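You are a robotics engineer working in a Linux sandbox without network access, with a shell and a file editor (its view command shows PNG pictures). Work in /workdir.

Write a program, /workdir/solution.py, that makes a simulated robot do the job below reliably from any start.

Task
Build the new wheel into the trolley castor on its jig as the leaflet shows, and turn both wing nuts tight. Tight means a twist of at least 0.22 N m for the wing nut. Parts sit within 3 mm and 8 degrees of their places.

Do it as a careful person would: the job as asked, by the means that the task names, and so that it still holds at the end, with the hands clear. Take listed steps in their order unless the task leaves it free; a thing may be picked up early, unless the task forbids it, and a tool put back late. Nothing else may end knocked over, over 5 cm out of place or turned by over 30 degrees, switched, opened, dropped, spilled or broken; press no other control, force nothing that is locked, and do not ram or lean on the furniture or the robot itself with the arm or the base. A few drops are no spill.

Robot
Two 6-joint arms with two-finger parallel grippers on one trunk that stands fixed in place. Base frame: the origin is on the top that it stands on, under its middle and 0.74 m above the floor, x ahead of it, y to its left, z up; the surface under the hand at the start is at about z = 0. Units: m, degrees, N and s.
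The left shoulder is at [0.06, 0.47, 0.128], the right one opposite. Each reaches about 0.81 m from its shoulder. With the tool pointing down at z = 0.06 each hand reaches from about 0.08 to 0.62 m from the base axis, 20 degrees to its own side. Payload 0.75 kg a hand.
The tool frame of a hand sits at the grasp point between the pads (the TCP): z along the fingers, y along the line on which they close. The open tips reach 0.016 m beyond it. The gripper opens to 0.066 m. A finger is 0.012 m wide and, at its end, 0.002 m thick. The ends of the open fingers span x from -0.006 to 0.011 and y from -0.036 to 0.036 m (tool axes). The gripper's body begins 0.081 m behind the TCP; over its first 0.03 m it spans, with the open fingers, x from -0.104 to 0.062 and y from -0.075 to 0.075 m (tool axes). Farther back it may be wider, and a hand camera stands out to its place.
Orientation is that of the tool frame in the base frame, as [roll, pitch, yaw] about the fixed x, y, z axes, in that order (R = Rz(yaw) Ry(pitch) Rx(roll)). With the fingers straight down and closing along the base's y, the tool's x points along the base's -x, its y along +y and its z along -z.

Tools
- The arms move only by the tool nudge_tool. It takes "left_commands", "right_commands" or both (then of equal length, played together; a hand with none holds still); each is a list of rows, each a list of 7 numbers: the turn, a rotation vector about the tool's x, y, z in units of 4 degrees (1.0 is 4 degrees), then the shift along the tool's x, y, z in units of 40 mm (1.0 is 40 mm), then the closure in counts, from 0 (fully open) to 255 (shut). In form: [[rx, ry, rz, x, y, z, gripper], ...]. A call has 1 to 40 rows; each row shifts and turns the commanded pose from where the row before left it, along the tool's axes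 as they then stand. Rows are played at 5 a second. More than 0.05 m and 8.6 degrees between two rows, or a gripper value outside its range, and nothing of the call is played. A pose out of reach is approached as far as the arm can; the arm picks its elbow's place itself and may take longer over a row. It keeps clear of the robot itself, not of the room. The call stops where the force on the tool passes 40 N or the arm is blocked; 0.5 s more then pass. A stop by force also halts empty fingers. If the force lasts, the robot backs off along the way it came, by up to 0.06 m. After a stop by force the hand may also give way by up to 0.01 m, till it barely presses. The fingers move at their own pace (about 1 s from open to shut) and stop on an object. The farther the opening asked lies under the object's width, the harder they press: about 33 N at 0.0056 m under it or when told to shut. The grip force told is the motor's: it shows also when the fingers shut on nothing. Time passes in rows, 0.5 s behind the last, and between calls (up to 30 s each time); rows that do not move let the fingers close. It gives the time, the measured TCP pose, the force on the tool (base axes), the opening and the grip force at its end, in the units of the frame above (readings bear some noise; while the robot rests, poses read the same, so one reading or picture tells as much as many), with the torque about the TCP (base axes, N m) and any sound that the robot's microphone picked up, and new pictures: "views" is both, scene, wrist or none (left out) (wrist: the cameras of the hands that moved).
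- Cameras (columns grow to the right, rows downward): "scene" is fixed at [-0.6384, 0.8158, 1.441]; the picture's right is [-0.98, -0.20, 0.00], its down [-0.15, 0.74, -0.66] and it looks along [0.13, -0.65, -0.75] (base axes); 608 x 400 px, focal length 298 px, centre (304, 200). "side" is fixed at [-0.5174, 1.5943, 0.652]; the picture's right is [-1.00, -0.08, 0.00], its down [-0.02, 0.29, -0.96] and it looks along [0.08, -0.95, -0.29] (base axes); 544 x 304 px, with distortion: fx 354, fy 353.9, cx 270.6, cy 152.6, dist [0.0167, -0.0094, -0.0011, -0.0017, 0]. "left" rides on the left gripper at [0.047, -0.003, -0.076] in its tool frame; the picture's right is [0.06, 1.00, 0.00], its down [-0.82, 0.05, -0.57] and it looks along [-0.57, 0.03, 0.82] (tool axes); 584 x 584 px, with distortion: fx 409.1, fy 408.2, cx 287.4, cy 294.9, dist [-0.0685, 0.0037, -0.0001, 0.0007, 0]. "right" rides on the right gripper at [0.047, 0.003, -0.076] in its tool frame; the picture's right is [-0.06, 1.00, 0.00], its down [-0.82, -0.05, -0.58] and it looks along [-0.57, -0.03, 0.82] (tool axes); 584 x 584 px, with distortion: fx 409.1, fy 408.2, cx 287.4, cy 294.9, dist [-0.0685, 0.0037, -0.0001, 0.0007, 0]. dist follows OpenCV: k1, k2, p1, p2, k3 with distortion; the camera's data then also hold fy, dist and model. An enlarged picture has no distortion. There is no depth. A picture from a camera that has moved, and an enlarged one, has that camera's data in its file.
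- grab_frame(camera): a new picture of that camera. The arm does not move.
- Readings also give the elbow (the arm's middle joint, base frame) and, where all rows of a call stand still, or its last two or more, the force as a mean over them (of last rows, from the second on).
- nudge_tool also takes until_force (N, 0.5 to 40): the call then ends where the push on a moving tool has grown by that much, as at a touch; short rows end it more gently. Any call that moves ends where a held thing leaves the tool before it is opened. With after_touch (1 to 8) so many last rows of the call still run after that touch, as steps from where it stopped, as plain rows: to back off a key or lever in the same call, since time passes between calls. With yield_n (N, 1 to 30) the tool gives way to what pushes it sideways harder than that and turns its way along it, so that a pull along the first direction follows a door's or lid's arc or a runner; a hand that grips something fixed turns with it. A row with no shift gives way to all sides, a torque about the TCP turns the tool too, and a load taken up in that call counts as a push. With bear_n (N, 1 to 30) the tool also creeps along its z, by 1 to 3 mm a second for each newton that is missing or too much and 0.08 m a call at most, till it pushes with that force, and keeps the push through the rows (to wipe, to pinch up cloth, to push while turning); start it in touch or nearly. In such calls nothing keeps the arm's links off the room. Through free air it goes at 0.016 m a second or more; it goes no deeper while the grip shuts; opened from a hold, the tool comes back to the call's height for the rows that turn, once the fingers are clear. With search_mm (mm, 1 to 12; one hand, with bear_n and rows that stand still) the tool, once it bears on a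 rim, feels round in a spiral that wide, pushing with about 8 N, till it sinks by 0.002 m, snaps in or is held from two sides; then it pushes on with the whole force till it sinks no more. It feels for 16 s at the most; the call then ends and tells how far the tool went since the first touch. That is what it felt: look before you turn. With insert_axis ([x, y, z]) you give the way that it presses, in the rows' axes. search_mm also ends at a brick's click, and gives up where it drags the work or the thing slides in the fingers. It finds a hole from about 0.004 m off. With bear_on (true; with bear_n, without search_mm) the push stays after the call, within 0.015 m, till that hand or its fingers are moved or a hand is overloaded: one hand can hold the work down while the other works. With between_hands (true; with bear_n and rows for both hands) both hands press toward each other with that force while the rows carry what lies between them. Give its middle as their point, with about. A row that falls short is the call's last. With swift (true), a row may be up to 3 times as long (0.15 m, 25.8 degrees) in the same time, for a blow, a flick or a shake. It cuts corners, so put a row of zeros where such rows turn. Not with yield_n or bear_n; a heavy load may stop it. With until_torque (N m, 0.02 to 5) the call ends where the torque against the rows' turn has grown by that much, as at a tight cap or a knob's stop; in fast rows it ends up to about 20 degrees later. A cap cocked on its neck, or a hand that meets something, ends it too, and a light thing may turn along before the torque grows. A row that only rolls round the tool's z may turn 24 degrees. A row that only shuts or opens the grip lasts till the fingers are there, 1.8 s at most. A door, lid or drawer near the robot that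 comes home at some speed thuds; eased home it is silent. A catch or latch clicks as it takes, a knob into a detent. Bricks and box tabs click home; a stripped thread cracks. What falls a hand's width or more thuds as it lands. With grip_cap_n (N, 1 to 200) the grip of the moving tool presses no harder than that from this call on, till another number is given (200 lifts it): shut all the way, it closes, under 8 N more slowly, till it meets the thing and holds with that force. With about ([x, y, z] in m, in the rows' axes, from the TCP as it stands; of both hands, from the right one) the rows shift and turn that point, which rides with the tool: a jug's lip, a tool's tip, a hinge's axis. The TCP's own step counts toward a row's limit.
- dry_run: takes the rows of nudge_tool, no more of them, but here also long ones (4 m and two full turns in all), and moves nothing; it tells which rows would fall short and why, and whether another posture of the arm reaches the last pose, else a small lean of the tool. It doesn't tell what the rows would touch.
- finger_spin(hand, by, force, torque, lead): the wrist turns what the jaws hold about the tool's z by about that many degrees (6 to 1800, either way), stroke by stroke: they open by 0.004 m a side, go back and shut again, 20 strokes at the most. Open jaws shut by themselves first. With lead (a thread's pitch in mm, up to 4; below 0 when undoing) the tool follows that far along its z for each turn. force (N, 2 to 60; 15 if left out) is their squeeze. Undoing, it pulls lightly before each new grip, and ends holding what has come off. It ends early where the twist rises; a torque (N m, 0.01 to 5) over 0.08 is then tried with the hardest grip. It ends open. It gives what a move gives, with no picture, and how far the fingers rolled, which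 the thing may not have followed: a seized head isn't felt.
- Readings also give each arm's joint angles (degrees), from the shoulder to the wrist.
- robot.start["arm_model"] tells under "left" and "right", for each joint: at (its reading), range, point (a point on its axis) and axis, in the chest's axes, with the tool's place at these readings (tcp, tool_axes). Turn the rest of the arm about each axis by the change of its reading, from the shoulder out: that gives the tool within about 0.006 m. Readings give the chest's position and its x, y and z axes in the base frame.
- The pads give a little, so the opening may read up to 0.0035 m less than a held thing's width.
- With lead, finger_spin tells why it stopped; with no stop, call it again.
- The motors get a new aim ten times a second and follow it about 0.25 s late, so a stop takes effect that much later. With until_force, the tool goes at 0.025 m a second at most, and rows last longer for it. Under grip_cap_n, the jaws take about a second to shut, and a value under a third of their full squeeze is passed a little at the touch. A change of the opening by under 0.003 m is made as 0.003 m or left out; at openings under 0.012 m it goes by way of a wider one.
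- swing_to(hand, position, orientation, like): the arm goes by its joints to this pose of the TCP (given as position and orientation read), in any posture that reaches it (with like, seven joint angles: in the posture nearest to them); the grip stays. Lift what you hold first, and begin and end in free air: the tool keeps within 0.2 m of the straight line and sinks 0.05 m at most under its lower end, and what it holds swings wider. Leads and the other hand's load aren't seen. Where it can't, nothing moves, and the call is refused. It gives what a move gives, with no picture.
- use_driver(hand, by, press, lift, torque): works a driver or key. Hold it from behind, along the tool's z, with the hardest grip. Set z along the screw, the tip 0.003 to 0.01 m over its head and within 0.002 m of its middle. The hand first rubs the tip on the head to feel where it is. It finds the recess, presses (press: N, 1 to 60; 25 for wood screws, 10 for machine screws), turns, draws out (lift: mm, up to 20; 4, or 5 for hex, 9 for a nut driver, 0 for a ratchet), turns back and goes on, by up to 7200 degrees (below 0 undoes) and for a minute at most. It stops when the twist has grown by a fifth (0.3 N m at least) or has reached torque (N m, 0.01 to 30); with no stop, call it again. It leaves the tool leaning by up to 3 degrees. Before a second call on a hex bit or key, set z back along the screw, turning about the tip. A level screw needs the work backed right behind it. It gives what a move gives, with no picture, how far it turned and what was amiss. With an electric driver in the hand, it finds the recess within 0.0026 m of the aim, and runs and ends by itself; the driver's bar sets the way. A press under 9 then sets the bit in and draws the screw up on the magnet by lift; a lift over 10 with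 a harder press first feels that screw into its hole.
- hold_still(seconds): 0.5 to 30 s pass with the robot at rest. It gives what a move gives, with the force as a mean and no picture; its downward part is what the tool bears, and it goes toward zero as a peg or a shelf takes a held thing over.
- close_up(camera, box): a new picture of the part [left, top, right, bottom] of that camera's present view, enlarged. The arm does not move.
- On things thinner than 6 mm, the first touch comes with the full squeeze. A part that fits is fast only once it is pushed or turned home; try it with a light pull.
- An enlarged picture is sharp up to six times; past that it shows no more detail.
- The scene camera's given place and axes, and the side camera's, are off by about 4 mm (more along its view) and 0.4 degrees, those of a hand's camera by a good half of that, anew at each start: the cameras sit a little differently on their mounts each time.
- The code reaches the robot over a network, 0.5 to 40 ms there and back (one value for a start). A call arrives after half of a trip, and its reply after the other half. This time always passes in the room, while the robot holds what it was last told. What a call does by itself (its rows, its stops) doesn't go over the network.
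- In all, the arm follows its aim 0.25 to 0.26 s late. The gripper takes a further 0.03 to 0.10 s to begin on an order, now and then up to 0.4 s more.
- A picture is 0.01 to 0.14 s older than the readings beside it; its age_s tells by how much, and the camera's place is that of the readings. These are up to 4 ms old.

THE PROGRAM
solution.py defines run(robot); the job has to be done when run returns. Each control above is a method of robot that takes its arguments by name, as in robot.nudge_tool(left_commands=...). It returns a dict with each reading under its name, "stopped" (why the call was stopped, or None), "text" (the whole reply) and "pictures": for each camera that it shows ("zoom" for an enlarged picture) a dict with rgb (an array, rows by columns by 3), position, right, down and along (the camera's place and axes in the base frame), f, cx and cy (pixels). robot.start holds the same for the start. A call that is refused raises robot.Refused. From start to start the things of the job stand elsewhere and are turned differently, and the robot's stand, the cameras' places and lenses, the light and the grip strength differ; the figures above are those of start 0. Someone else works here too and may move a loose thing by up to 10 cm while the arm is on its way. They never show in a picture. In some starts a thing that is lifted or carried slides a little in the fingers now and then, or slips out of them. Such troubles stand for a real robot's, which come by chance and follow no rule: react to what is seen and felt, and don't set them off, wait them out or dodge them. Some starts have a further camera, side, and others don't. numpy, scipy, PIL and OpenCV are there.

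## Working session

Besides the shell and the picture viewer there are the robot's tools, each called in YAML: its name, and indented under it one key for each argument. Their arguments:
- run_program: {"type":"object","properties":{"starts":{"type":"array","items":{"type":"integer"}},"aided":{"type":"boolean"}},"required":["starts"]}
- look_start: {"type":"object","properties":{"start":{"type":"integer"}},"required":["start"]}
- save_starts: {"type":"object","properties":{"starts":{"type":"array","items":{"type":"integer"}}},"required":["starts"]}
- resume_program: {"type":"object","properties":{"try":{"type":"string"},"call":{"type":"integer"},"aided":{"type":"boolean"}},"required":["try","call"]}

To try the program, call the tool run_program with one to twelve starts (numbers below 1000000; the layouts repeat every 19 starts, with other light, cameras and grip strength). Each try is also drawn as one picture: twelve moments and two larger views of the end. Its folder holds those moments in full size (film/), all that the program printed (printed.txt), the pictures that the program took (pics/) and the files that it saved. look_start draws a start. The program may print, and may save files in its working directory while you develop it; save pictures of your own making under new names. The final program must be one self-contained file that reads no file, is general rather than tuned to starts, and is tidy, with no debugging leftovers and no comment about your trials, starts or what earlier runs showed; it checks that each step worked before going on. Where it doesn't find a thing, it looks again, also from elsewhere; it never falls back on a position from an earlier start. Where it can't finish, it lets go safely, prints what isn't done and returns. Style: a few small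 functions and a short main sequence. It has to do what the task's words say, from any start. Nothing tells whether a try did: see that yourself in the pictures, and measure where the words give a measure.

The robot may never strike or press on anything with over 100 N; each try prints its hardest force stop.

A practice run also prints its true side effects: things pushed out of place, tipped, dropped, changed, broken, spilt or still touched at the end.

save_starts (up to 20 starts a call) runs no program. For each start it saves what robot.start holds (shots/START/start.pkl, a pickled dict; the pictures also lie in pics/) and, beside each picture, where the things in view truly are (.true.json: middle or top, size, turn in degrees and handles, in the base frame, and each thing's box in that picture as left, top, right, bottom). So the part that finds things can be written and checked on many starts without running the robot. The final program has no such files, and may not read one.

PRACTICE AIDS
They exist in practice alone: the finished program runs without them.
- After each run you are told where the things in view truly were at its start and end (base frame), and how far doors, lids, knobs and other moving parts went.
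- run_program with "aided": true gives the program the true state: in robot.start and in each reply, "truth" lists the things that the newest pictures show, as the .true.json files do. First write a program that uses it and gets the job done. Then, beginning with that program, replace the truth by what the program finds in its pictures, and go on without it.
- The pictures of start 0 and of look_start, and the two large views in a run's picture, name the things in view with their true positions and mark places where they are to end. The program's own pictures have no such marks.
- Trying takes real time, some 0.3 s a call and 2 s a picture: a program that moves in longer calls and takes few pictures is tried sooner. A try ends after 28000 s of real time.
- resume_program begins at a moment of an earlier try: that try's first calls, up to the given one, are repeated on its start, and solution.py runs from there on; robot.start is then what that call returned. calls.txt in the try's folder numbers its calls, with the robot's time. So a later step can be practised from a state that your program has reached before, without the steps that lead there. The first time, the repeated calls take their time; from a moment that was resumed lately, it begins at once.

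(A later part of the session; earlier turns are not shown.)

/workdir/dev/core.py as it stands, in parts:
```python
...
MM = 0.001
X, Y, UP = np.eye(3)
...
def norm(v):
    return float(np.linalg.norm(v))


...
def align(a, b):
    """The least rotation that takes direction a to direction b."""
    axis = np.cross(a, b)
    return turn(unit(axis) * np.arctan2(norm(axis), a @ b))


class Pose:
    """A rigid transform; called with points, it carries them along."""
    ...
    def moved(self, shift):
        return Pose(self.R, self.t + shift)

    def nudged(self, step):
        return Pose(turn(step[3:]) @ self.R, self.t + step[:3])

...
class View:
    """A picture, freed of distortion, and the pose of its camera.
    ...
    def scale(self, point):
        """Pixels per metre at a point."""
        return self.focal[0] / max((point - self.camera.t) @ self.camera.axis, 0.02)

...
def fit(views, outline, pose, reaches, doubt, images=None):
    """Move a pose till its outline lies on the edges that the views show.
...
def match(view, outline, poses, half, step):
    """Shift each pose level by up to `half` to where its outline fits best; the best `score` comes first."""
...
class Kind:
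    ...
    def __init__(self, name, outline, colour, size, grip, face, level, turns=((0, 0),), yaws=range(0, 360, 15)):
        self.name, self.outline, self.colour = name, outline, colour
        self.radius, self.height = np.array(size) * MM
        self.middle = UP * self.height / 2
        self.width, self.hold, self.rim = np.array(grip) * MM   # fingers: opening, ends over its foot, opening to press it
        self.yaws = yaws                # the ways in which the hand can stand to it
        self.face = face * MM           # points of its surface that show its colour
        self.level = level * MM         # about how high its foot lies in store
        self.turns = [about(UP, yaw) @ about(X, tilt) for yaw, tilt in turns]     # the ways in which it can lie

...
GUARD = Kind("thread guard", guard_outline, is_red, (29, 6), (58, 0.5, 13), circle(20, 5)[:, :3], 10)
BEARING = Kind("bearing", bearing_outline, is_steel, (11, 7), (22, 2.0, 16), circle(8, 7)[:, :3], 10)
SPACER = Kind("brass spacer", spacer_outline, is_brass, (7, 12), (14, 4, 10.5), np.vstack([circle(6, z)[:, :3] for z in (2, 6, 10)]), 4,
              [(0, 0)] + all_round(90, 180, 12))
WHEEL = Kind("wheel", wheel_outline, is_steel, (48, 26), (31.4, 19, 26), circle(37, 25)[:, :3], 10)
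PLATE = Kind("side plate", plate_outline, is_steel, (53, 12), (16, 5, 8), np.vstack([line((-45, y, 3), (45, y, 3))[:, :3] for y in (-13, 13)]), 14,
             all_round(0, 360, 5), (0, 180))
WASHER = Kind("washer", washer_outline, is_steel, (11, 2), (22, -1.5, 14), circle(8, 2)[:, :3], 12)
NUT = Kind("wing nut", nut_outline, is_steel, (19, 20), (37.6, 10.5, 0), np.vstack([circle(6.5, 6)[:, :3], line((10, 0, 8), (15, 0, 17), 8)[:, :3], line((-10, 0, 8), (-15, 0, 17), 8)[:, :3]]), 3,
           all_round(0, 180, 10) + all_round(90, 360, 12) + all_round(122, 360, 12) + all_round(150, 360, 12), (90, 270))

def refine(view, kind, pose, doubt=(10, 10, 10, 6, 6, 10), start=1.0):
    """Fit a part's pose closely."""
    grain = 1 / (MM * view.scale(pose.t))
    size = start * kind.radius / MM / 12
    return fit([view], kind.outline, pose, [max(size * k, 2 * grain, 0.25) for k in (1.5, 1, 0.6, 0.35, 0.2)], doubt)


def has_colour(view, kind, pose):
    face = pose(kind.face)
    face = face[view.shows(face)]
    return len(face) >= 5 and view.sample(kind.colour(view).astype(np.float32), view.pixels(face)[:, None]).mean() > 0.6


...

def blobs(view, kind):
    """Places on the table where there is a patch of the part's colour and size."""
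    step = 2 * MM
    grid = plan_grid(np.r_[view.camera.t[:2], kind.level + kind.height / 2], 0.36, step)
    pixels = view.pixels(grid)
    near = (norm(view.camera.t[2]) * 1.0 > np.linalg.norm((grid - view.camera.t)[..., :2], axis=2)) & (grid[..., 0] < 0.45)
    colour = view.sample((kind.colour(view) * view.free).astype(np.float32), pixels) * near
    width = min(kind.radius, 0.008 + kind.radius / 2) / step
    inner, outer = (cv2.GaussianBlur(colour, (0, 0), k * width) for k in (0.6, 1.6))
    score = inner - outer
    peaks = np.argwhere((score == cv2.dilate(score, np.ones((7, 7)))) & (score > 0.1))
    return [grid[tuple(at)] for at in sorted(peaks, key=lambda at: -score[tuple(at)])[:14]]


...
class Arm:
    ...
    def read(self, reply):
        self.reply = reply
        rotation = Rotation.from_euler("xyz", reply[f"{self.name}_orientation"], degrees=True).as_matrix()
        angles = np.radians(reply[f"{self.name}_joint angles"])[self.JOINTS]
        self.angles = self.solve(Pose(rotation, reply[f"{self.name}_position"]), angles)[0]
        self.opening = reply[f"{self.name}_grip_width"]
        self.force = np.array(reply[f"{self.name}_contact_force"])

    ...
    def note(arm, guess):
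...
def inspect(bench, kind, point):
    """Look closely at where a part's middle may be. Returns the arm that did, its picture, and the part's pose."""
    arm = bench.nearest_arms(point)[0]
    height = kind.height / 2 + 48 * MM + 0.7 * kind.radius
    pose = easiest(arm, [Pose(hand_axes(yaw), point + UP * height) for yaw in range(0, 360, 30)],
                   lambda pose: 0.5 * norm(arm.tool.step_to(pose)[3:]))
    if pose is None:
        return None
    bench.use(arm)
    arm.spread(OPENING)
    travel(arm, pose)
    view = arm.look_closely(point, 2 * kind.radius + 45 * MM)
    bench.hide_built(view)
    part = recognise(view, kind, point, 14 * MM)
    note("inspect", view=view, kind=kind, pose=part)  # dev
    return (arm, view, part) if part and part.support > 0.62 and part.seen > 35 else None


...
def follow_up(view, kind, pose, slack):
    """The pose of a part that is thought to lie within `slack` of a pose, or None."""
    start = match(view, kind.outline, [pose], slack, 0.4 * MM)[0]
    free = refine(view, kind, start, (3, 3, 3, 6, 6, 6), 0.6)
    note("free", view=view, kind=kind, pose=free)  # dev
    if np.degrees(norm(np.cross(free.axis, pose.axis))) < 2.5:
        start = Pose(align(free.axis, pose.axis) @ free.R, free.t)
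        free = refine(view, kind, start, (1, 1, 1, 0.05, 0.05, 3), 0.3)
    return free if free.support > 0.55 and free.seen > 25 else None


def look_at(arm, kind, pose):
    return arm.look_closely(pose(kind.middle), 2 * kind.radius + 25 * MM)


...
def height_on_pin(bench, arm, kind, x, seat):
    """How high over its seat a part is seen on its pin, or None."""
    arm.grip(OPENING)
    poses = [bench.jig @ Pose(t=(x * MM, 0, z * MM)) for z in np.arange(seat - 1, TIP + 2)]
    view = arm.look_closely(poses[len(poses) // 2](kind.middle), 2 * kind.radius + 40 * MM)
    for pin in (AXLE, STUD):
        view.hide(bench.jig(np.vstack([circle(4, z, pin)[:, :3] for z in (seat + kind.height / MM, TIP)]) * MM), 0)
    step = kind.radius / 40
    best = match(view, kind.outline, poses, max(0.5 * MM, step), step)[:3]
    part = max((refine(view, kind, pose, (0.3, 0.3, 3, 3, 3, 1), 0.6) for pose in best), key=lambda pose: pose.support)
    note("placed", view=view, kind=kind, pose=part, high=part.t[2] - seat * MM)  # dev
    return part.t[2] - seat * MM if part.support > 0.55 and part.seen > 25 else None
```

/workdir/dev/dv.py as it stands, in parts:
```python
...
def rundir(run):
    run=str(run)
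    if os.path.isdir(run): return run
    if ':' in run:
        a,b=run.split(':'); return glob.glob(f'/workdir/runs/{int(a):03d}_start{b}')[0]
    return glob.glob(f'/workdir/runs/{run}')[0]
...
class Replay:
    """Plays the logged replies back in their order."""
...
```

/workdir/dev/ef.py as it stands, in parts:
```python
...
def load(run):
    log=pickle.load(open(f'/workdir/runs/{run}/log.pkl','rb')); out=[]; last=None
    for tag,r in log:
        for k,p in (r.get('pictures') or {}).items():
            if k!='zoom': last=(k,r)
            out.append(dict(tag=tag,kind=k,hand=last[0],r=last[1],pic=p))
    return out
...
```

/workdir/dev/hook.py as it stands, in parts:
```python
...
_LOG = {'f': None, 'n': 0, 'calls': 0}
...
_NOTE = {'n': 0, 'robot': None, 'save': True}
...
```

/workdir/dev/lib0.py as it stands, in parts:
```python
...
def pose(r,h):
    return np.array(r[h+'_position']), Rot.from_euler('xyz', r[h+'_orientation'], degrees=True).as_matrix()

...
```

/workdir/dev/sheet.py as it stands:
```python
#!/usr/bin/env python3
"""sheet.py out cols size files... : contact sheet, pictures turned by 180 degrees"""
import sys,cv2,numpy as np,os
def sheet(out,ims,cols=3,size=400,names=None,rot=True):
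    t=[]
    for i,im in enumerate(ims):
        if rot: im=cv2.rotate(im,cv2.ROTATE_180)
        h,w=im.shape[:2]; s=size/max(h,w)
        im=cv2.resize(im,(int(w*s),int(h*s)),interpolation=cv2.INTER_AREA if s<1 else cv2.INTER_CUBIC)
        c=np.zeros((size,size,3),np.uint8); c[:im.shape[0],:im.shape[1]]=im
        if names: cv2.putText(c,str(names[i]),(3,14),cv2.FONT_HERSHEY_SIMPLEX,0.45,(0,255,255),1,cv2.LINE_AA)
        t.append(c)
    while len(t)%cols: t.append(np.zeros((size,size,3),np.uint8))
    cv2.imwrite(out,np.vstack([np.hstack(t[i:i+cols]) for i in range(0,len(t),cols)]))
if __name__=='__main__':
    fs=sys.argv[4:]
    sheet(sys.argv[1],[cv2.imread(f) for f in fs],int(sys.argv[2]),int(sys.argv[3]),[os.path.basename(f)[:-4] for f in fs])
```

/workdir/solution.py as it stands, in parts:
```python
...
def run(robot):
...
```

run_program:
  starts: [7,8,14]
  aided: true

```text
start 7: the program ran to its end; ended at 153 s after 91 calls; force stops 0; side effects: wheel bearing is still touched; picture: runs/016_start7/film.png
truly, at the start (base frame, m): castor fork middle [0.283, -0.022, 0.041], turned -5.0 degrees; thread guard middle [0.255, 0.337, 0.019], turned 87.0 degrees; thread guard middle [0.251, 0.247, 0.019], turned 87.0 degrees; ball bearing middle [0.346, 0.352, 0.02], turned 87.0 degrees; ball bearing middle [0.34, 0.222, 0.02], turned 87.0 degrees; brass spacer middle [0.378, 0.333, 0.014], turned -27.0 degrees; new trolley wheel middle [0.311, -0.177, 0.027], turned 87.0 degrees; fork side plate middle [0.3, -0.296, 0.026], turned -3.0 degrees; flat washer middle [0.223, -0.132, 0.017], turned 87.0 degrees; flat washer middle [0.22, -0.187, 0.017], turned 87.0 degrees; wing nut middle [0.163, -0.215, 0.01], turned -170.0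 degrees; wing nut middle [0.138, -0.335, 0.01], turned -93.0 degrees; wheel board middle [0.278, -0.23, 0.01], turned -93.0 degrees; castor leaflet middle [0.519, 0.055, 0.133], turned -92.0 degrees; hub parts board middle [0.298, 0.289, 0.01], turned -93.0 degrees; shelf divider middle [0.272, 0.182, -0.214], turned -93.0 degrees
truly, at the end (base frame, m): castor fork middle [0.283, -0.022, 0.041], turned -5.0 degrees; thread guard middle [0.223, -0.016, 0.027], turned 66.0 degrees; thread guard middle [0.251, 0.247, 0.019], turned 88.0 degrees; ball bearing middle [0.225, -0.017, 0.084], turned 159.0 degrees; ball bearing middle [0.34, 0.223, 0.02], turned 88.0 degrees; brass spacer middle [0.377, 0.334, 0.014], turned -26.0 degrees; new trolley wheel middle [0.311, -0.177, 0.027], turned 87.0 degrees; fork side plate middle [0.3, -0.296, 0.026], turned -3.0 degrees; flat washer middle [0.223, -0.132, 0.017], turned 87.0 degrees; flat washer middle [0.22, -0.187, 0.017], turned 87.0 degrees; wing nut middle [0.163, -0.215, 0.01], turned -170.0 degrees; wing nut middle [0.138, -0.335, 0.01], turned -93.0 degrees; wheel board middle [0.278, -0.23, 0.01], turned -93.0 degrees; castor leaflet middle [0.519, 0.055, 0.133], turned -92.0 degrees; hub parts board middle [0.297, 0.29, 0.01], turned -92.0 degrees; shelf divider middle [0.272, 0.182, -0.214], turned -93.0 degrees
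Traceback (most recent call last):
  File "solution.py", line 1272, in run
    put_on(bench, arm, kind, held, x, seat)
    ~~~~~~^^^^^^^^^^^^^^^^^^^^^^^^^^^^^^^^^
  File "solution.py", line 1134, in put_on
    raise Trouble(f"the {kind.name} did not go onto the pin")
<run_path>.Trouble: the bearing did not go onto the pin

start 8: the program ran to its end; ended at 238 s after 162 calls; force stops 0; side effects: none; picture: runs/016_start8/film.png
truly, at the start (base frame, m): castor fork middle [0.227, 0.049, 0.041], turned -23.0 degrees; thread guard middle [0.18, 0.34, 0.019], turned 93.0 degrees; thread guard middle [0.185, 0.25, 0.019], turned 93.0 degrees; ball bearing middle [0.269, 0.365, 0.02], turned 93.0 degrees; ball bearing middle [0.276, 0.235, 0.02], turned 93.0 degrees; brass spacer middle [0.314, 0.26, 0.014], turned 134.0 degrees; new trolley wheel middle [0.29, -0.165, 0.027], turned 93.0 degrees; fork side plate middle [0.292, -0.285, 0.026], turned 3.0 degrees; wheel board middle [0.263, -0.221, 0.01], turned -87.0 degrees; castor leaflet middle [0.476, 0.055, 0.133], turned -86.0 degrees; hub parts board middle [0.228, 0.297, 0.01], turned -87.0 degrees
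truly, at the end (base frame, m): castor fork middle [0.227, 0.049, 0.041], turned -23.0 degrees; thread guard middle [0.18, 0.34, 0.019], turned 93.0 degrees; thread guard middle [0.172, 0.072, 0.027], turned 94.0 degrees; ball bearing middle [0.269, 0.365, 0.02], turned 93.0 degrees; brass spacer middle [0.314, 0.26, 0.014], turned 134.0 degrees; new trolley wheel middle [0.29, -0.165, 0.027], turned 93.0 degrees; fork side plate middle [0.292, -0.285, 0.026], turned 3.0 degrees; hub parts board middle [0.228, 0.298, 0.01], turned -87.0 degrees; wheel board middle [0.263, -0.221, 0.01], turned -87.0 degrees; castor leaflet middle [0.476, 0.055, 0.133], turned -86.0 degrees
Traceback (most recent call last):
  File "solution.py", line 1270, in run
    arm, view, part = find(bench, kind, np.array([0.27, side * 0.26, 0.01]))
                      ~~~~^^^^^^^^^^^^^^^^^^^^^^^^^^^^^^^^^^^^^^^^^^^^^^^^^^
  File "solution.py", line 967, in find
    raise Trouble(f"no {kind.name} was found")
<run_path>.Trouble: no brass spacer was found

start 14: the program ran to its end; ended at 142 s after 95 calls; force stops 0; side effects: none; picture: runs/016_start14/film.png
truly, at the start (base frame, m): castor fork middle [0.276, -0.023, 0.041], turned -153.0 degrees; thread guard middle [0.283, 0.301, 0.019], turned 84.0 degrees; thread guard middle [0.273, 0.211, 0.019], turned 84.0 degrees; ball bearing middle [0.375, 0.31, 0.02], turned 84.0 degrees; ball bearing middle [0.36, 0.181, 0.02], turned 84.0 degrees; brass spacer middle [0.326, 0.18, 0.014], turned -83.0 degrees; new trolley wheel middle [0.306, -0.215, 0.027], turned 84.0 degrees; fork side plate middle [0.287, -0.334, 0.026], turned -6.0 degrees; wing nut middle [0.159, -0.231, 0.01], turned -175.0 degrees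; wing nut middle [0.134, -0.328, 0.01], turned 130.0 degrees; castor leaflet middle [0.516, -0.017, 0.133], turned -98.0 degrees; wheel board middle [0.27, -0.267, 0.01], turned -96.0 degrees; hub parts board middle [0.323, 0.251, 0.01], turned -96.0 degrees
truly, at the end (base frame, m): castor fork middle [0.276, -0.023, 0.041], turned -153.0 degrees; thread guard middle [0.283, 0.301, 0.019], turned 83.0 degrees; thread guard middle [0.329, 0.005, 0.027], turned 74.0 degrees; ball bearing middle [0.375, 0.311, 0.02], turned 83.0 degrees; ball bearing middle [0.331, 0.004, 0.083], turned 72.0 degrees; brass spacer middle [0.325, 0.181, 0.014], turned -83.0 degrees; new trolley wheel middle [0.306, -0.215, 0.027], turned 84.0 degrees; fork side plate middle [0.287, -0.334, 0.026], turned -6.0 degrees; flat washer middle [0.215, -0.22, 0.017], turned 84.0 degrees; wing nut middle [0.159, -0.231, 0.01], turned -175.0 degrees; wing nut middle [0.134, -0.328, 0.01], turned 130.0 degrees; castor leaflet middle [0.516, -0.017, 0.133], turned -98.0 degrees; wheel board middle [0.27, -0.267, 0.01], turned -96.0 degrees; hub parts board middle [0.322, 0.251, 0.01], turned -97.0 degrees
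```

```bash
cd /workdir; cat runs/016_start7/notes.txt | sed 's/, / /g' | grep -E "=====|placed|STOP|press|tip|checkp" | head -120; for s in 8 14; do grep -E "placed|STOP" runs/016_start$s/notes.txt; done
```

```text
[36 83s 91] ===== thread guard 
[36 83s 91] checkpoint   step=0
[55 108s 122] tip  n004 shift=[0.4 0.17 0.0] at=[225.2 -13.9 82.0] tilt=0.0 sup=0.78/29
[68 119s 136] placed thread guard n005 high=0.39 at=[224.9 -13.6 24.4] tilt=1.1 sup=0.82/93
[68 119s 136] ===== bearing 
[68 119s 136] checkpoint   step=1
[85 148s 172] tip  n009 shift=[-0.42 -0.17 -0.0] at=[224.8 -14.1 82.0] tilt=0.0 sup=0.95/35
[68 114s 135] placed thread guard n005 high=-0.24 at=[174.9, 71.1, 23.8] tilt=1.4 sup=0.76/84
[103 152s 188] placed bearing n010 high=40.68 at=[174.8, 70.4, 70.7] tilt=1.8 sup=1.00/68
[120 167s 215] placed bearing n011 high=-0.21 at=[174.9, 70.7, 29.8] tilt=1.7 sup=1.00/62
[68 117s 133] placed thread guard n005 high=-0.23 at=[333.2, 4.8, 23.8] tilt=1.2 sup=0.80/90
[95 142s 168] placed bearing n010 high=47.31 at=[334.4, 4.5, 77.3] tilt=5.9 sup=0.51/35
```

```bash
cd /workdir; for s in 7 14 8; do echo == $s; cat runs/016_start$s/notes.txt | sed 's/, / /g' | awk '/===== bearing/{p=1} p' | grep -v -E "free|checkp" | tail -n +8 | head -48; done; python3 dev/sheet.py pics/a.png 3 500 runs/016_start7/n009* runs/016_start14/n009* runs/016_start14/n010* runs/016_start8/n010* runs/016_start8/n011* runs/016_start8/n012*
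```

```text
== 7
[79 135s 152] settle   miss=[-0.05 -0.51 0.97 0.23 0.45 -0.3] force=[1.4 -0.6 1.7]
[80 136s 153] gripped   opening=20.2 force=33.0
[85 148s 172] held   shift=[2.03 0.4 1.14 -6.59 0.98 0.0] support=0.73
[85 148s 172] tip  n009 shift=[-0.42 -0.17 -0.0] at=[224.8 -14.1 82.0] tilt=0.0 sup=0.95/35
[86 149s 175] settle   miss=[1.08 0.16 -17.96 0.64 0.29 0.22] force=[3.6 -9.1 -0.5]
[87 150s 176] settle   miss=[0.64 -0.13 -17.05 0.71 0.17 -0.07] force=[-0.5 -1.5 2.0]
[88 151s 177] settle   miss=[0.77 -0.29 -15.05 0.58 0.11 -0.06] force=[-1.4 0.9 1.2]
[89 152s 179] settle   miss=[0.68 -0.19 -14.75 0.58 0.11 -0.06] force=[-1.0 3.0 5.5]
[90 152s 180] settle   miss=[-0.03 -0.09 -14.2 0.5 0.46 0.05] force=[-3.4 5.9 7.3]
[91 153s 182] settle   miss=[-0.13 -0.09 -14.1 0.5 0.45 0.05] force=[-2.8 7.0 9.7]
== 14
[79 128s 144] gripped   opening=20.6 force=30.6
[84 134s 154] held   shift=[-0.26 -0.13 -0.46 -0.0 -0.0 -0.01] support=1.0
[84 134s 154] tip  n009 shift=[0.59 -0.19 -0.0] at=[333.7 5.0 82.0] tilt=0.0 sup=1.00/37
[85 135s 155] settle   miss=[-1.72 -0.4 -14.64 0.67 0.39 -0.08] force=[-2.2 4.4 -0.3]
[86 136s 156] settle   miss=[-1.71 -0.38 -11.09 0.43 0.01 -0.09] force=[-4.7 8.4 0.4]
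[87 137s 158] settle   miss=[-1.69 -0.38 -11.08 0.42 -0.09 -0.19] force=[-1.6 3.4 4.7]
[88 137s 159] settle   miss=[-1.63 0.43 -8.64 0.47 -0.69 0.0] force=[-2.6 5.9 3.9]
[89 138s 160] settle   miss=[-1.63 0.32 -8.44 0.47 -0.69 -0.2] force=[0.2 1.8 9.1]
[90 139s 162] settle   miss=[-1.73 0.32 -8.34 0.47 -0.69 -0.3] force=[-0.8 3.2 11.3]
[91 139s 164] settle   miss=[-1.73 0.33 -8.14 0.47 -0.69 -0.1] force=[-2.6 7.1 11.5]
[92 140s 165] opened   force=[1.7 -1.3 2.1] z=84.02
[95 142s 168] placed bearing n010 high=47.31 at=[334.4 4.5 77.3] tilt=5.9 sup=0.51/35
== 8
[79 127s 148] settle   miss=[-0.31 0.75 0.67 -0.05 0.84 0.35] force=[-0.7 0.3 1.5]
[80 128s 149] settle   miss=[0.13 0.14 0.48 -0.15 0.73 0.05] force=[-1.4 1.9 -0.3]
[81 129s 150] gripped   opening=20.0 force=31.7
[86 138s 165] held   shift=[-0.79 -0.05 0.18 -0.0 0.0 -0.03] support=1.0
[86 138s 165] tip  n009 shift=[-0.25 0.27 0.0] at=[174.4 71.1 82.0] tilt=0.0 sup=0.97/36
[87 139s 166] settle   miss=[0.12 0.24 -17.94 0.86 0.18 0.02] force=[2.3 -6.0 -0.4]
[88 140s 167] settle   miss=[0.51 0.08 -15.75 1.0 0.2 -0.09] force=[0.0 0.8 1.6]
[89 141s 168] settle   miss=[0.19 -0.35 -15.14 0.92 0.26 -0.19] force=[0.1 0.6 1.7]
[90 141s 169] settle   miss=[0.08 -0.05 -13.34 0.92 0.27 -0.2] force=[0.6 -0.2 1.7]
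[91 142s 170] settle   miss=[-0.01 -0.19 -10.33 0.5 0.22 0.2] force=[-0.4 4.6 2.0]
[92 143s 172] settle   miss=[-0.1 -0.03 -10.13 0.36 0.2 0.2] force=[-0.5 5.1 6.5]
[93 144s 173] settle   miss=[-0.29 0.03 -8.33 0.22 0.18 -0.1] force=[-0.1 4.1 7.3]
[94 144s 174] settle   miss=[-0.27 0.12 -8.04 0.16 0.1 -0.1] force=[-0.6 5.6 9.6]
[95 145s 175] settle   miss=[-0.58 0.62 -6.64 0.16 0.1 -0.11] force=[-0.1 3.4 11.3]
[96 146s 177] settle   miss=[-0.58 1.22 -5.94 0.16 0.1 -0.11] force=[-1.3 5.0 14.0]
[97 146s 179] settle   miss=[-0.44 1.02 -3.85 -0.19 -0.02 -0.2] force=[-1.8 6.1 13.5]
[98 147s 180] settle   miss=[-0.61 1.19 -2.36 -0.31 -0.17 -0.2] force=[0.3 3.6 14.3]
[99 148s 182] settle   miss=[-0.59 1.11 0.44 -0.59 -0.21 -0.31] force=[-1.1 5.6 14.8]
[100 150s 186] opened   force=[1.1 -0.6 0.5] z=86.83
[103 152s 188] placed bearing n010 high=40.68 at=[174.8 70.4 70.7] tilt=1.8 sup=1.00/68
[104 153s 189] settle   miss=[0.39 0.19 -8.96 0.78 0.04 -0.03] force=[2.4 -7.1 -0.2]
[105 154s 190] settle   miss=[-0.48 -0.11 -7.44 0.82 0.27 0.06] force=[0.2 0.1 1.5]
[106 155s 190] settle   miss=[-0.34 -0.34 -4.25 0.34 0.13 0.07] force=[-0.6 1.8 1.5]
[107 155s 191] settle   miss=[-0.35 -0.14 -2.15 0.34 0.13 0.06] force=[0.6 -0.6 2.1]
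[108 156s 192] settle   miss=[0.53 0.12 0.81 0.18 -0.24 0.15] force=[0.2 1.0 2.0]
[109 157s 193] press   left=38.95 miss=[0.18 0.16 -0.01 0.14 0.04 0.15] force=[-0.2 -0.6 15.0]
[110 158s 196] press   left=33.04 miss=[0.05 0.04 -0.03 0.45 0.3 -0.19] force=[-0.7 0.5 14.3]
[111 159s 198] press   left=25.96 miss=[0.34 0.14 0.01 -0.23 0.07 0.01] force=[-0.4 1.8 16.1]
[112 160s 200] press   left=19.09 miss=[-0.0 0.24 0.01 -0.21 -0.05 -0.01] force=[-1.0 1.3 14.9]
[113 161s 203] press   left=11.01 miss=[0.16 0.13 0.01 -0.21 -0.04 -0.05] force=[-2.1 1.6 16.5]
[114 162s 205] press   left=2.13 miss=[0.2 0.11 -0.0 0.06 0.02 0.01] force=[-1.0 -0.1 14.1]
[115 162s 208] press   left=0.25 miss=[0.08 0.11 -0.0 0.14 -0.04 -0.0] force=[-1.4 2.5 23.0]
[116 163s 209] press   left=0.15 miss=[0.08 0.11 -0.0 0.14 -0.04 -0.0] force=[-1.0 4.4 27.5]
[120 167s 215] placed bearing n011 high=-0.21 at=[174.9 70.7 29.8] tilt=1.7 sup=1.00/62
[120 167s 215] ===== brass spacer 
[124 176s 222] inspect brass spacer n012 at=[316.1 255.1 -3.2] tilt=2.8 sup=0.56/45
```

View /workdir/pics/a.png

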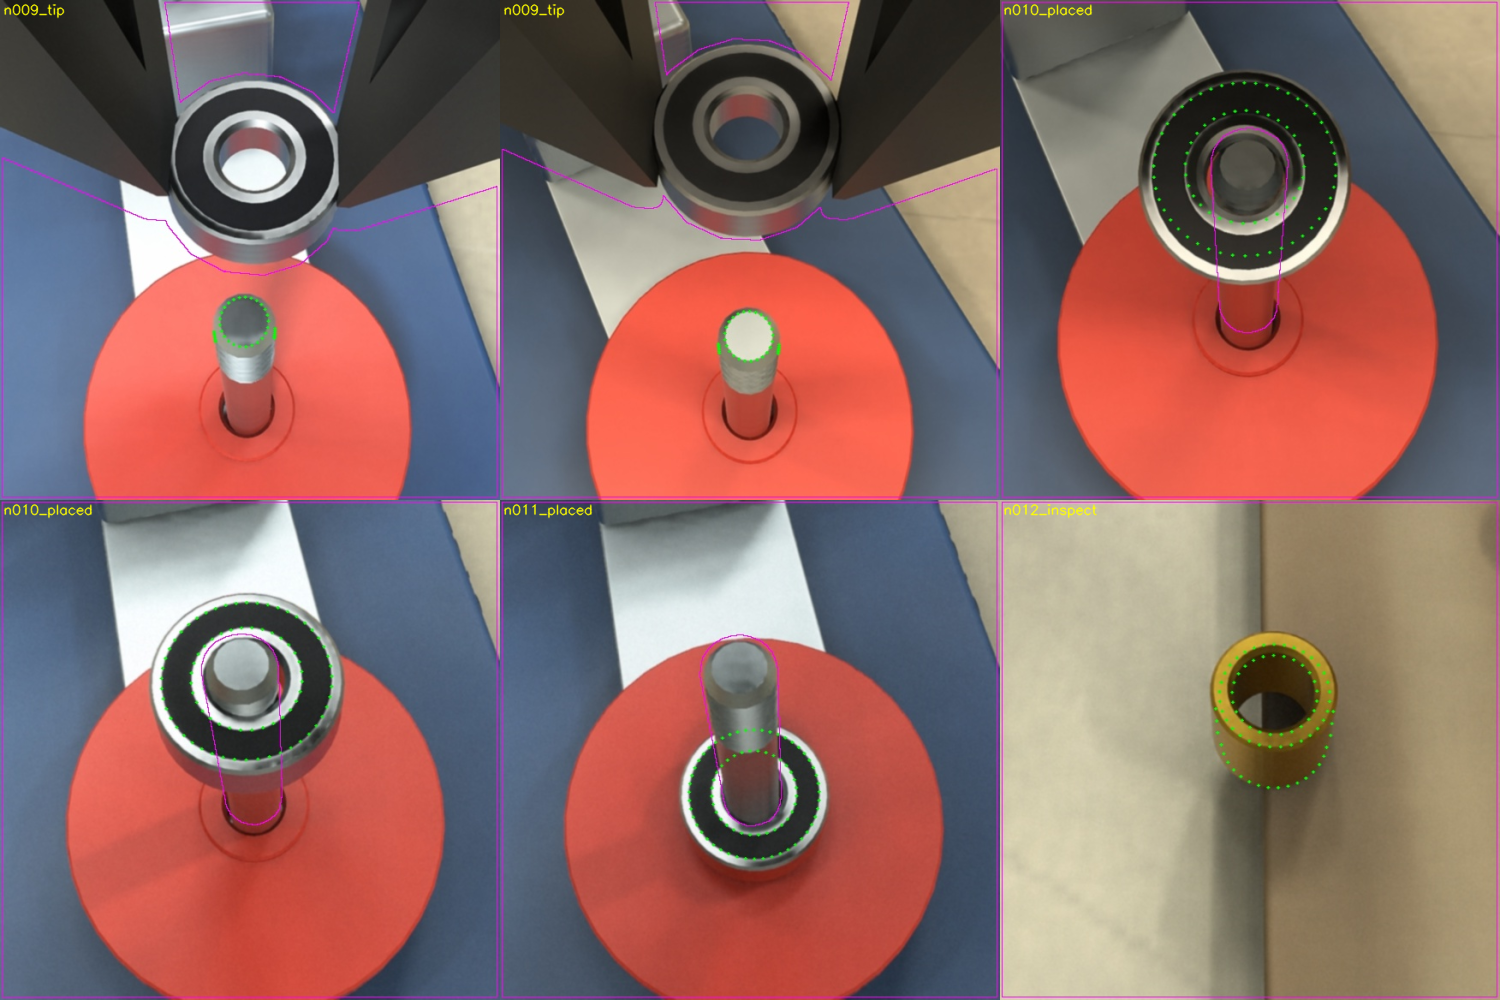

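```bash
cd /workdir; cat > dev/rp.py <<'EOF'
"""Replay a run with its own solution.py and keep the inputs of the perception steps: cases(run)."""
from dv import *
import core, types
def pack(view): return dict(rgb=cv2.imencode('.png',np.clip(view.rgb,0,255).round().astype(np.uint8))[1],free=cv2.imencode('.png',view.free)[1],cam=(view.camera.R,view.camera.t),focal=view.focal,centre=view.centre,
    neutral=(float(np.mean(np.log(view.rgb[...,0]+6)-np.log(view.rgb[...,2]+6)-view.warmth)),float(np.mean(np.log(view.rgb[...,1]+6)-(np.log(view.rgb[...,0]+6)+np.log(view.rgb[...,2]+6))/2-view.green))))
def unpack(d):
    rgb=cv2.imdecode(d['rgb'],1); blur=cv2.GaussianBlur
    cv2.GaussianBlur=lambda im,*a:im
    try: v=View(dict(rgb=rgb,f=d['focal'][0],fy=d['focal'][1],cx=d['centre'][0],cy=d['centre'][1]),Pose(*d['cam']),d['neutral'])
    finally: cv2.GaussianBlur=blur
    v.free=cv2.imdecode(d['free'],0); return v
KINDS={k.name:k for k in (GUARD,BEARING,SPACER,WHEEL,PLATE,WASHER,NUT)}
def cases(run):
    path=rundir(run)+'/cases.pkl'
    if os.path.exists(path): return pickle.load(open(path,'rb'))
    m=types.ModuleType('sol'); exec(open(rundir(run)+'/solution.py').read(),m.__dict__); out=[]
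    m.note=lambda *a,**k:None; m.checkpoint=lambda *a,**k:None
    fu,rc=m.follow_up,m.recognise
    def follow_up(view,kind,pose,*a,**k):
        out.append(dict(tag='follow',view=pack(view),kind=kind.name,pose=(pose.R,pose.t),run=run)); return fu(view,kind,pose,*a,**k)
    def recognise(view,kind,point,half):
        if view.focal[0]>450: out.append(dict(tag='inspect',view=pack(view),kind=kind.name,point=point,run=run))
        return rc(view,kind,point,half)
    m.follow_up,m.recognise=follow_up,recognise
    import io,contextlib
    with contextlib.redirect_stdout(io.StringIO()):
        try: m.run(Replay(run))
        except EOFError as e: pass
    pickle.dump(out,open(path,'wb')); return out
if __name__=='__main__':
    for r in sys.argv[1:]: print(r,[(c['tag'],c['kind'][:5]) for c in cases(r)])
EOF
cd dev; (timeout 550 python3 rp.py 16:7 14:7 15:14 16:14 > /tmp/a.txt 2>&1 &) ; timeout 550 python3 rp.py 16:8 15:7 15:8; sleep 20; cat /tmp/a.txt; python3 sheet.py ../pics/a.png 2 600 ../runs/016_start7/n008* ../runs/016_start7/n007*
```

```text
16:8 [('inspect', 'threa'), ('follow', 'threa'), ('follow', 'threa'), ('inspect', 'beari'), ('follow', 'beari'), ('follow', 'beari'), ('inspect', 'brass')]
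15:7 [('inspect', 'threa'), ('follow', 'threa'), ('follow', 'threa'), ('inspect', 'beari'), ('follow', 'beari'), ('follow', 'beari')]
15:8 [('inspect', 'threa'), ('follow', 'threa'), ('follow', 'threa'), ('inspect', 'beari'), ('follow', 'beari'), ('follow', 'beari')]
```

```bash
sleep 45; cat /tmp/a.txt; ls /workdir/runs/*/cases.pkl
```

```text
16:7 [('inspect', 'threa'), ('follow', 'threa'), ('follow', 'threa'), ('inspect', 'beari'), ('follow', 'beari'), ('follow', 'beari')]
14:7 [('inspect', 'threa'), ('follow', 'threa'), ('follow', 'threa'), ('inspect', 'beari'), ('follow', 'beari'), ('follow', 'beari'), ('inspect', 'brass'), ('follow', 'brass'), ('follow', 'brass'), ('inspect', 'wheel'), ('follow', 'wheel'), ('follow', 'wheel'), ('inspect', 'beari'), ('follow', 'beari'), ('follow', 'beari'), ('inspect', 'threa'), ('follow', 'threa'), ('follow', 'threa'), ('inspect', 'side '), ('follow', 'side '), ('follow', 'side ')]
15:14 [('inspect', 'threa'), ('follow', 'threa'), ('follow', 'threa'), ('inspect', 'beari'), ('follow', 'beari'), ('follow', 'beari')]
16:14 [('inspect', 'threa'), ('follow', 'threa'), ('follow', 'threa'), ('inspect', 'beari'), ('follow', 'beari'), ('follow', 'beari')]
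/workdir/runs/014_start7/cases.pkl
/workdir/runs/015_start14/cases.pkl
/workdir/runs/015_start7/cases.pkl
/workdir/runs/015_start8/cases.pkl
/workdir/runs/016_start14/cases.pkl
/workdir/runs/016_start7/cases.pkl
/workdir/runs/016_start8/cases.pkl
```

View /workdir/pics/a.png

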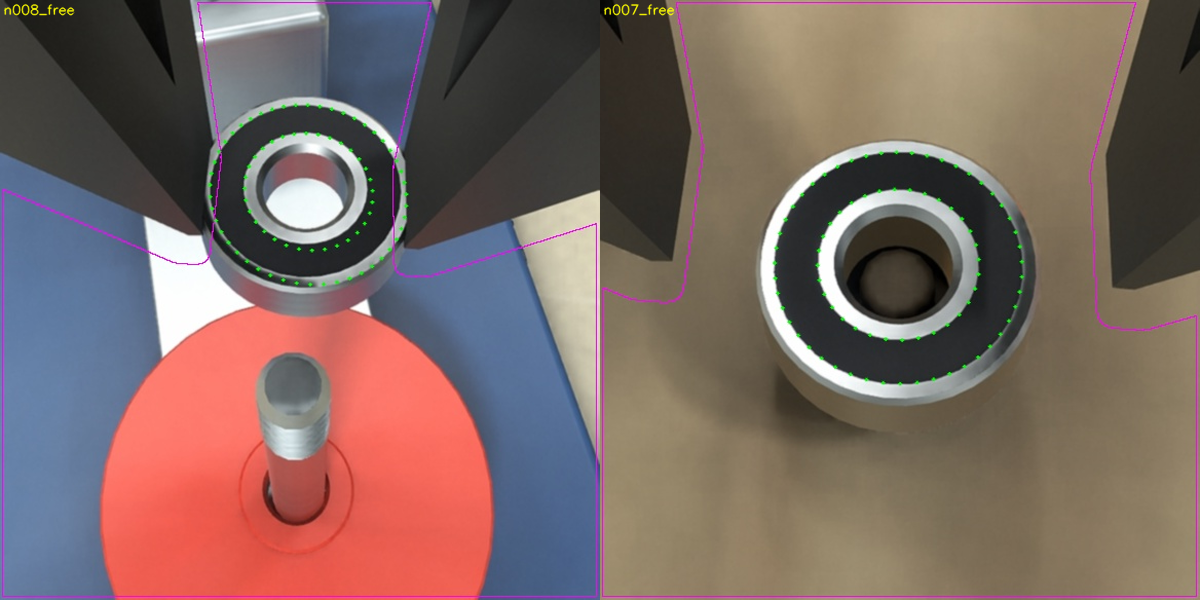

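```bash
cd /workdir; python3 - <<'EOF'
p='/workdir/src/35_parts.py'; s=open(p).read()
a=s.index('def recognise('); b=s.index('def blobs(')
s=s[:a]+'''def home_in(view, kind, pose, half):
    """The best fit of a part that lies about as in a pose, but up to `half` aside and a little nearer or farther."""
    sight = pose(kind.middle) - view.camera.t
    poses = [pose.moved(share * sight) for share in np.linspace(-0.075, 0.075, 7)]
    step = max(kind.grain / 2, 0.8 / view.scale(pose.t))
    starts = match(view, kind.outline, poses, half, step)[:3]
    return max((refine(view, kind, start, 0.5) for start in starts), key=merit)


def merit(pose):
    return pose.support * min(pose.seen / 40, 1)


def recognise(view, kind, point, half, closely=False):
    """The best pose for a part whose middle is seen within `half` of a point, or None."""
    poses = [Pose(R, point - R @ kind.middle) for R in kind.turns]
    poses = match(view, kind.outline, poses, half, max(kind.grain, 0.8 / view.scale(point)))
    poses = [pose for pose in poses[:4] if pose.score > 0.75 * poses[0].score]
    poses = [refine(view, kind, pose) for pose in poses] + [home_in(view, kind, pose, 3 * MM) for pose in poses if closely]
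    return max((pose for pose in poses if has_colour(view, kind, pose)), key=merit, default=None)


'''+s[b:]
s=s.replace("def refine(view, kind, pose, doubt=(10, 10, 10, 6, 6, 10), start=1.0):","def refine(view, kind, pose, start=1.0, doubt=(10, 10, 10, 6, 6, 10)):")
s=s.replace('''    grain = 1 / (MM * view.scale(pose.t))
    size = start * kind.radius / MM / 12
    return fit([view], kind.outline, pose, [max(size * k, 2 * grain, 0.25)''','''    pixel = 1 / (MM * view.scale(pose.t))
    size = start * kind.radius / MM / 12
    return fit([view], kind.outline, pose, [max(size * k, 2 * pixel, 0.25)''')
s=s.replace("        self.middle = UP * self.height / 2\n","        self.middle = UP * self.height / 2\n        self.grain = min(self.radius, 14 * MM + self.radius / 5) / 22     # the step of a search for it\n")
open(p,'w').write(s)
p='/workdir/src/70_handle.py'; s=open(p).read()
a=s.index('    start = match(view, kind.outline, [pose], slack'); b=s.index('def look_at(')
s=s[:a]+'''    sample("follow", view, kind, pose=pose)  # dev
    part = home_in(view, kind, pose, slack)
    if np.degrees(norm(np.cross(part.axis, pose.axis))) < 2.5:
        level = Pose(align(part.axis, pose.axis) @ part.R, part.t)
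        part = refine(view, kind, level.moved(part(UP * kind.height) - level(UP * kind.height)), 0.3, (1, 1, 1, 0.05, 0.05, 3))
    note("free", view=view, kind=kind, pose=part)  # dev
    return part if merit(part) > 0.55 else None


'''+s[b:]
s=s.replace("refine(view, kind, pose, (0.3, 0.3, 3, 3, 3, 1), 0.6) for pose in best), key=lambda pose: pose.support)","refine(view, kind, pose, 0.6, (0.5, 0.5, 3, 4, 4, 1)) for pose in best), key=merit)")
s=s.replace("if part.support > 0.55 and part.seen > 25 else None","if merit(part) > 0.5 else None")
open(p,'w').write(s)
p='/workdir/src/60_find.py'; s=open(p).read()
s=s.replace("    part = recognise(view, kind, point, 14 * MM)\n",'    sample("inspect", view, kind, point=point)  # dev\n    part = recognise(view, kind, point, 14 * MM, closely=True)\n')
s=s.replace("if part and part.support > 0.62 and part.seen > 35 else None","if part and merit(part) > 0.62 else None")
open(p,'w').write(s)
p='/workdir/dev/hook.py'; s=open(p).read()
s+='''
def sample(tag, view, kind, **data):
    """Keep the input of a perception step, for tests without the robot."""
    if _LOG['f'] is None: return
    logs = np.log(view.rgb[::50, ::50] + 6)
    neutral = (float(np.mean(logs[..., 0] - logs[..., 2] - view.warmth[::50, ::50])), float(np.mean(logs[..., 1] - (logs[..., 0] + logs[..., 2]) / 2 - view.green[::50, ::50])))
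    packed = dict(rgb=cv2.imencode('.png', np.clip(view.rgb, 0, 255).round().astype(np.uint8))[1], free=cv2.imencode('.png', view.free)[1],
                  cam=(view.camera.R, view.camera.t), focal=view.focal, centre=view.centre, neutral=neutral)
    data = {k: (v.R, v.t) if isinstance(v, Pose) else v for k, v in data.items()}
    with open('samples.pkl', 'ab') as f:
        _pickle.dump(dict(tag=tag, view=packed, kind=kind and kind.name, note=_NOTE['n'] + 1, **data), f)
'''
open(p,'w').write(s)
EOF
cat > dev/build.sh <<'EOF'
#!/bin/bash
cd /workdir; cat src/[0-8]*.py | grep -v '  # dev$' > dev/core.py
EOF
cat > dev/mk.sh <<'EOF'
#!/bin/bash
# mk.sh experiment.py : solution.py = sources + harness + experiment
cd /workdir; dev/build.sh; cat src/[0-8]*.py dev/hook.py $1 > solution.py; python3 -m py_compile solution.py
EOF
cat >> dev/dv.py <<'EOF'
def samples(run):
    path=rundir(run)+'/samples.pkl'; out=[]
    if not os.path.exists(path): return out
    f=open(path,'rb')
    while True:
        try: out.append(dict(pickle.load(f),run=os.path.basename(rundir(run))))
        except EOFError: return out
EOF
dev/build.sh; cd dev; cat > w3.py <<'EOF'
from rp import *
import time
rng=np.random.default_rng(0)
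for path in sorted(glob.glob('/workdir/runs/*/cases.pkl')):
    for c in pickle.load(open(path,'rb')):
        v=unpack(c['view']); K=KINDS[c['kind']]; res=[]; t0=time.time()
        if K is GUARD and '14_' not in path: continue
        for k in range(6):
            if c['tag']=='follow':
                p=follow_up(v,K,Pose(*c['pose']).nudged(np.r_[rng.normal(0,1.2*MM,3),rng.normal(0,0.01,3)]*(k>0)),5*MM)
            else:
                p=recognise(v,K,c['point']+rng.normal(0,4*MM,3)*(k>0),14*MM,True)
            res.append(p)
        ok=[p for p in res if p]; best=max(ok,key=merit)
        print(c['run'],c['tag'],K.name,'sup',[round(merit(p),2) if p else None for p in res],'err',[round(norm(p.t-best.t)*1e3,1) for p in ok],f'{(time.time()-t0)/6:.2f}s')
EOF
python3 w3.py
```

```text
14:7 inspect thread guard sup [0.84, 0.84, 0.84, 0.84, 0.84, 0.84] err [0.0, 0.0, 0.0, 0.0, 0.0, 0.0] 0.10s
14:7 follow thread guard sup [0.86, 0.86, 0.87, 0.86, 0.8, 0.85] err [0.0, 0.0, 0.0, 0.3, 0.2, 0.0] 0.08s
14:7 follow thread guard sup [0.81, 0.79, 0.73, 0.82, 0.83, 0.8] err [0.2, 0.2, 0.1, 0.2, 0.0, 0.2] 0.08s
14:7 inspect bearing sup [1.0, 1.0, 1.0, 1.0, 1.0, 1.0] err [0.0, 0.0, 0.0, 0.0, 0.0, 0.0] 0.10s
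14:7 follow bearing sup [1.0, 1.0, 1.0, 1.0, 1.0, 1.0] err [0.0, 0.2, 0.4, 0.3, 0.3, 0.1] 0.06s
14:7 follow bearing sup [1.0, 1.0, 1.0, 1.0, 1.0, 1.0] err [0.0, 0.1, 0.2, 0.0, 0.3, 0.5] 0.06s
14:7 inspect brass spacer sup [0.95, 0.95, 0.95, 0.95, 0.95, 0.95] err [0.0, 0.0, 0.0, 0.0, 0.0, 0.0] 0.12s
14:7 follow brass spacer sup [0.92, 0.79, 0.92, 0.9, 0.94, 0.78] err [0.3, 0.7, 0.2, 0.2, 0.0, 0.7] 0.07s
14:7 follow brass spacer sup [0.87, 0.89, 0.85, 0.91, 0.65, 0.56] err [0.2, 0.3, 0.3, 0.0, 0.4, 0.4] 0.08s
14:7 inspect wheel sup [0.98, 0.98, 0.98, 0.98, 0.98, 0.98] err [0.0, 0.0, 0.0, 0.0, 0.0, 0.0] 0.15s
14:7 follow wheel sup [0.95, 0.95, 0.71, 0.96, 0.96, 0.97] err [0.4, 0.2, 0.8, 0.3, 0.2, 0.0] 0.11s
14:7 follow wheel sup [0.84, 0.83, 0.66, 0.74, 0.68, 0.83] err [0.0, 0.1, 0.4, 0.3, 0.5, 0.2] 0.10s
14:7 inspect bearing sup [1.0, 1.0, 1.0, 1.0, 1.0, 1.0] err [0.0, 0.0, 0.0, 0.0, 0.0, 0.0] 0.10s
14:7 follow bearing sup [1.0, 1.0, 1.0, 1.0, 1.0, 1.0] err [0.0, 0.2, 0.1, 0.1, 0.3, 0.1] 0.05s
14:7 follow bearing sup [1.0, 1.0, 1.0, 1.0, 1.0, 1.0] err [0.0, 0.6, 0.5, 0.3, 0.3, 0.2] 0.06s
14:7 inspect thread guard sup [0.79, 0.79, 0.79, 0.8, 0.79, 0.79] err [0.0, 0.0, 0.0, 0.0, 0.0, 0.0] 0.08s
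14:7 follow thread guard sup [0.88, 0.75, 0.85, 0.85, 0.79, 0.86] err [0.0, 0.3, 0.1, 0.1, 0.1, 0.2] 0.08s
14:7 follow thread guard sup [0.78, 0.75, 0.82, 0.75, 0.8, 0.78] err [0.1, 0.4, 0.0, 0.3, 0.1, 0.2] 0.07s
14:7 inspect side plate sup [1.0, 1.0, 1.0, 1.0, 1.0, 1.0] err [0.0, 0.0, 0.0, 0.0, 0.0, 0.0] 0.61s
14:7 follow side plate sup [0.91, 0.86, 0.87, 0.79, 0.88, 0.89] err [0.0, 0.4, 0.3, 0.4, 0.3, 0.0] 0.10s
14:7 follow side plate sup [0.94, 0.91, 0.91, None, 0.91, 0.9] err [0.0, 0.1, 0.1, 0.2, 0.1] 0.10s
15:14 inspect bearing sup [1.0, 1.0, 1.0, 1.0, 1.0, 1.0] err [0.0, 0.0, 0.0, 0.0, 0.0, 0.0] 0.11s
15:14 follow bearing sup [1.0, 1.0, 1.0, 1.0, 1.0, 1.0] err [0.0, 0.2, 0.2, 0.0, 0.1, 0.4] 0.07s
15:14 follow bearing sup [1.0, 1.0, 1.0, 1.0, 1.0, 1.0] err [0.0, 0.4, 0.4, 0.1, 0.4, 0.2] 0.07s
15:7 inspect bearing sup [1.0, 1.0, 1.0, 1.0, 1.0, 1.0] err [0.0, 0.0, 0.0, 0.0, 0.0, 0.0] 0.11s
15:7 follow bearing sup [1.0, 1.0, 1.0, 1.0, 1.0, 1.0] err [0.0, 0.4, 0.4, 0.2, 0.1, 0.2] 0.07s
15:7 follow bearing sup [1.0, 1.0, 1.0, 1.0, 0.99, 1.0] err [0.0, 0.1, 0.2, 0.3, 0.1, 0.2] 0.07s
15:8 inspect bearing sup [1.0, 1.0, 1.0, 1.0, 1.0, 1.0] err [0.0, 0.0, 0.0, 0.0, 0.0, 0.0] 0.11s
15:8 follow bearing sup [1.0, 1.0, 1.0, 1.0, 1.0, 1.0] err [0.0, 0.1, 0.1, 0.1, 0.2, 0.5] 0.07s
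15:8 follow bearing sup [1.0, 1.0, 1.0, 1.0, 1.0, 0.99] err [0.0, 0.4, 0.2, 0.1, 0.4, 0.1] 0.07s
16:14 inspect bearing sup [1.0, 1.0, 1.0, 0.37, 1.0, 1.0] err [0.0, 0.0, 0.0, 17.5, 0.0, 0.0] 0.12s
16:14 follow bearing sup [1.0, 1.0, 1.0, 1.0, 1.0, 1.0] err [0.0, 0.3, 0.2, 0.1, 0.2, 0.4] 0.07s
16:14 follow bearing sup [1.0, 1.0, 1.0, 1.0, 1.0, 1.0] err [0.0, 0.5, 0.1, 0.0, 0.8, 0.1] 0.07s
16:7 inspect bearing sup [1.0, 1.0, 1.0, 1.0, 1.0, 1.0] err [0.0, 0.0, 0.0, 0.0, 0.0, 0.0] 0.11s
16:7 follow bearing sup [1.0, 1.0, 1.0, 1.0, 1.0, 1.0] err [0.0, 0.1, 0.1, 0.4, 0.2, 0.2] 0.07s
16:7 follow bearing sup [1.0, 1.0, 1.0, 1.0, 1.0, 1.0] err [0.0, 0.1, 0.5, 0.3, 0.0, 0.2] 0.07s
16:8 inspect bearing sup [1.0, 1.0, 1.0, 1.0, 1.0, 1.0] err [0.0, 0.0, 0.0, 0.0, 0.0, 0.0] 0.12s
16:8 follow bearing sup [1.0, 1.0, 1.0, 1.0, 1.0, 1.0] err [0.0, 0.1, 0.3, 0.1, 0.0, 0.2] 0.07s
16:8 follow bearing sup [1.0, 1.0, 1.0, 1.0, 1.0, 1.0] err [0.0, 0.4, 0.1, 0.2, 0.1, 0.3] 0.07s
16:8 inspect brass spacer sup [0.94, 0.55, 0.94, 0.94, 0.54, 0.94] err [0.0, 5.0, 0.0, 0.0, 13.4, 0.0] 0.33s
```

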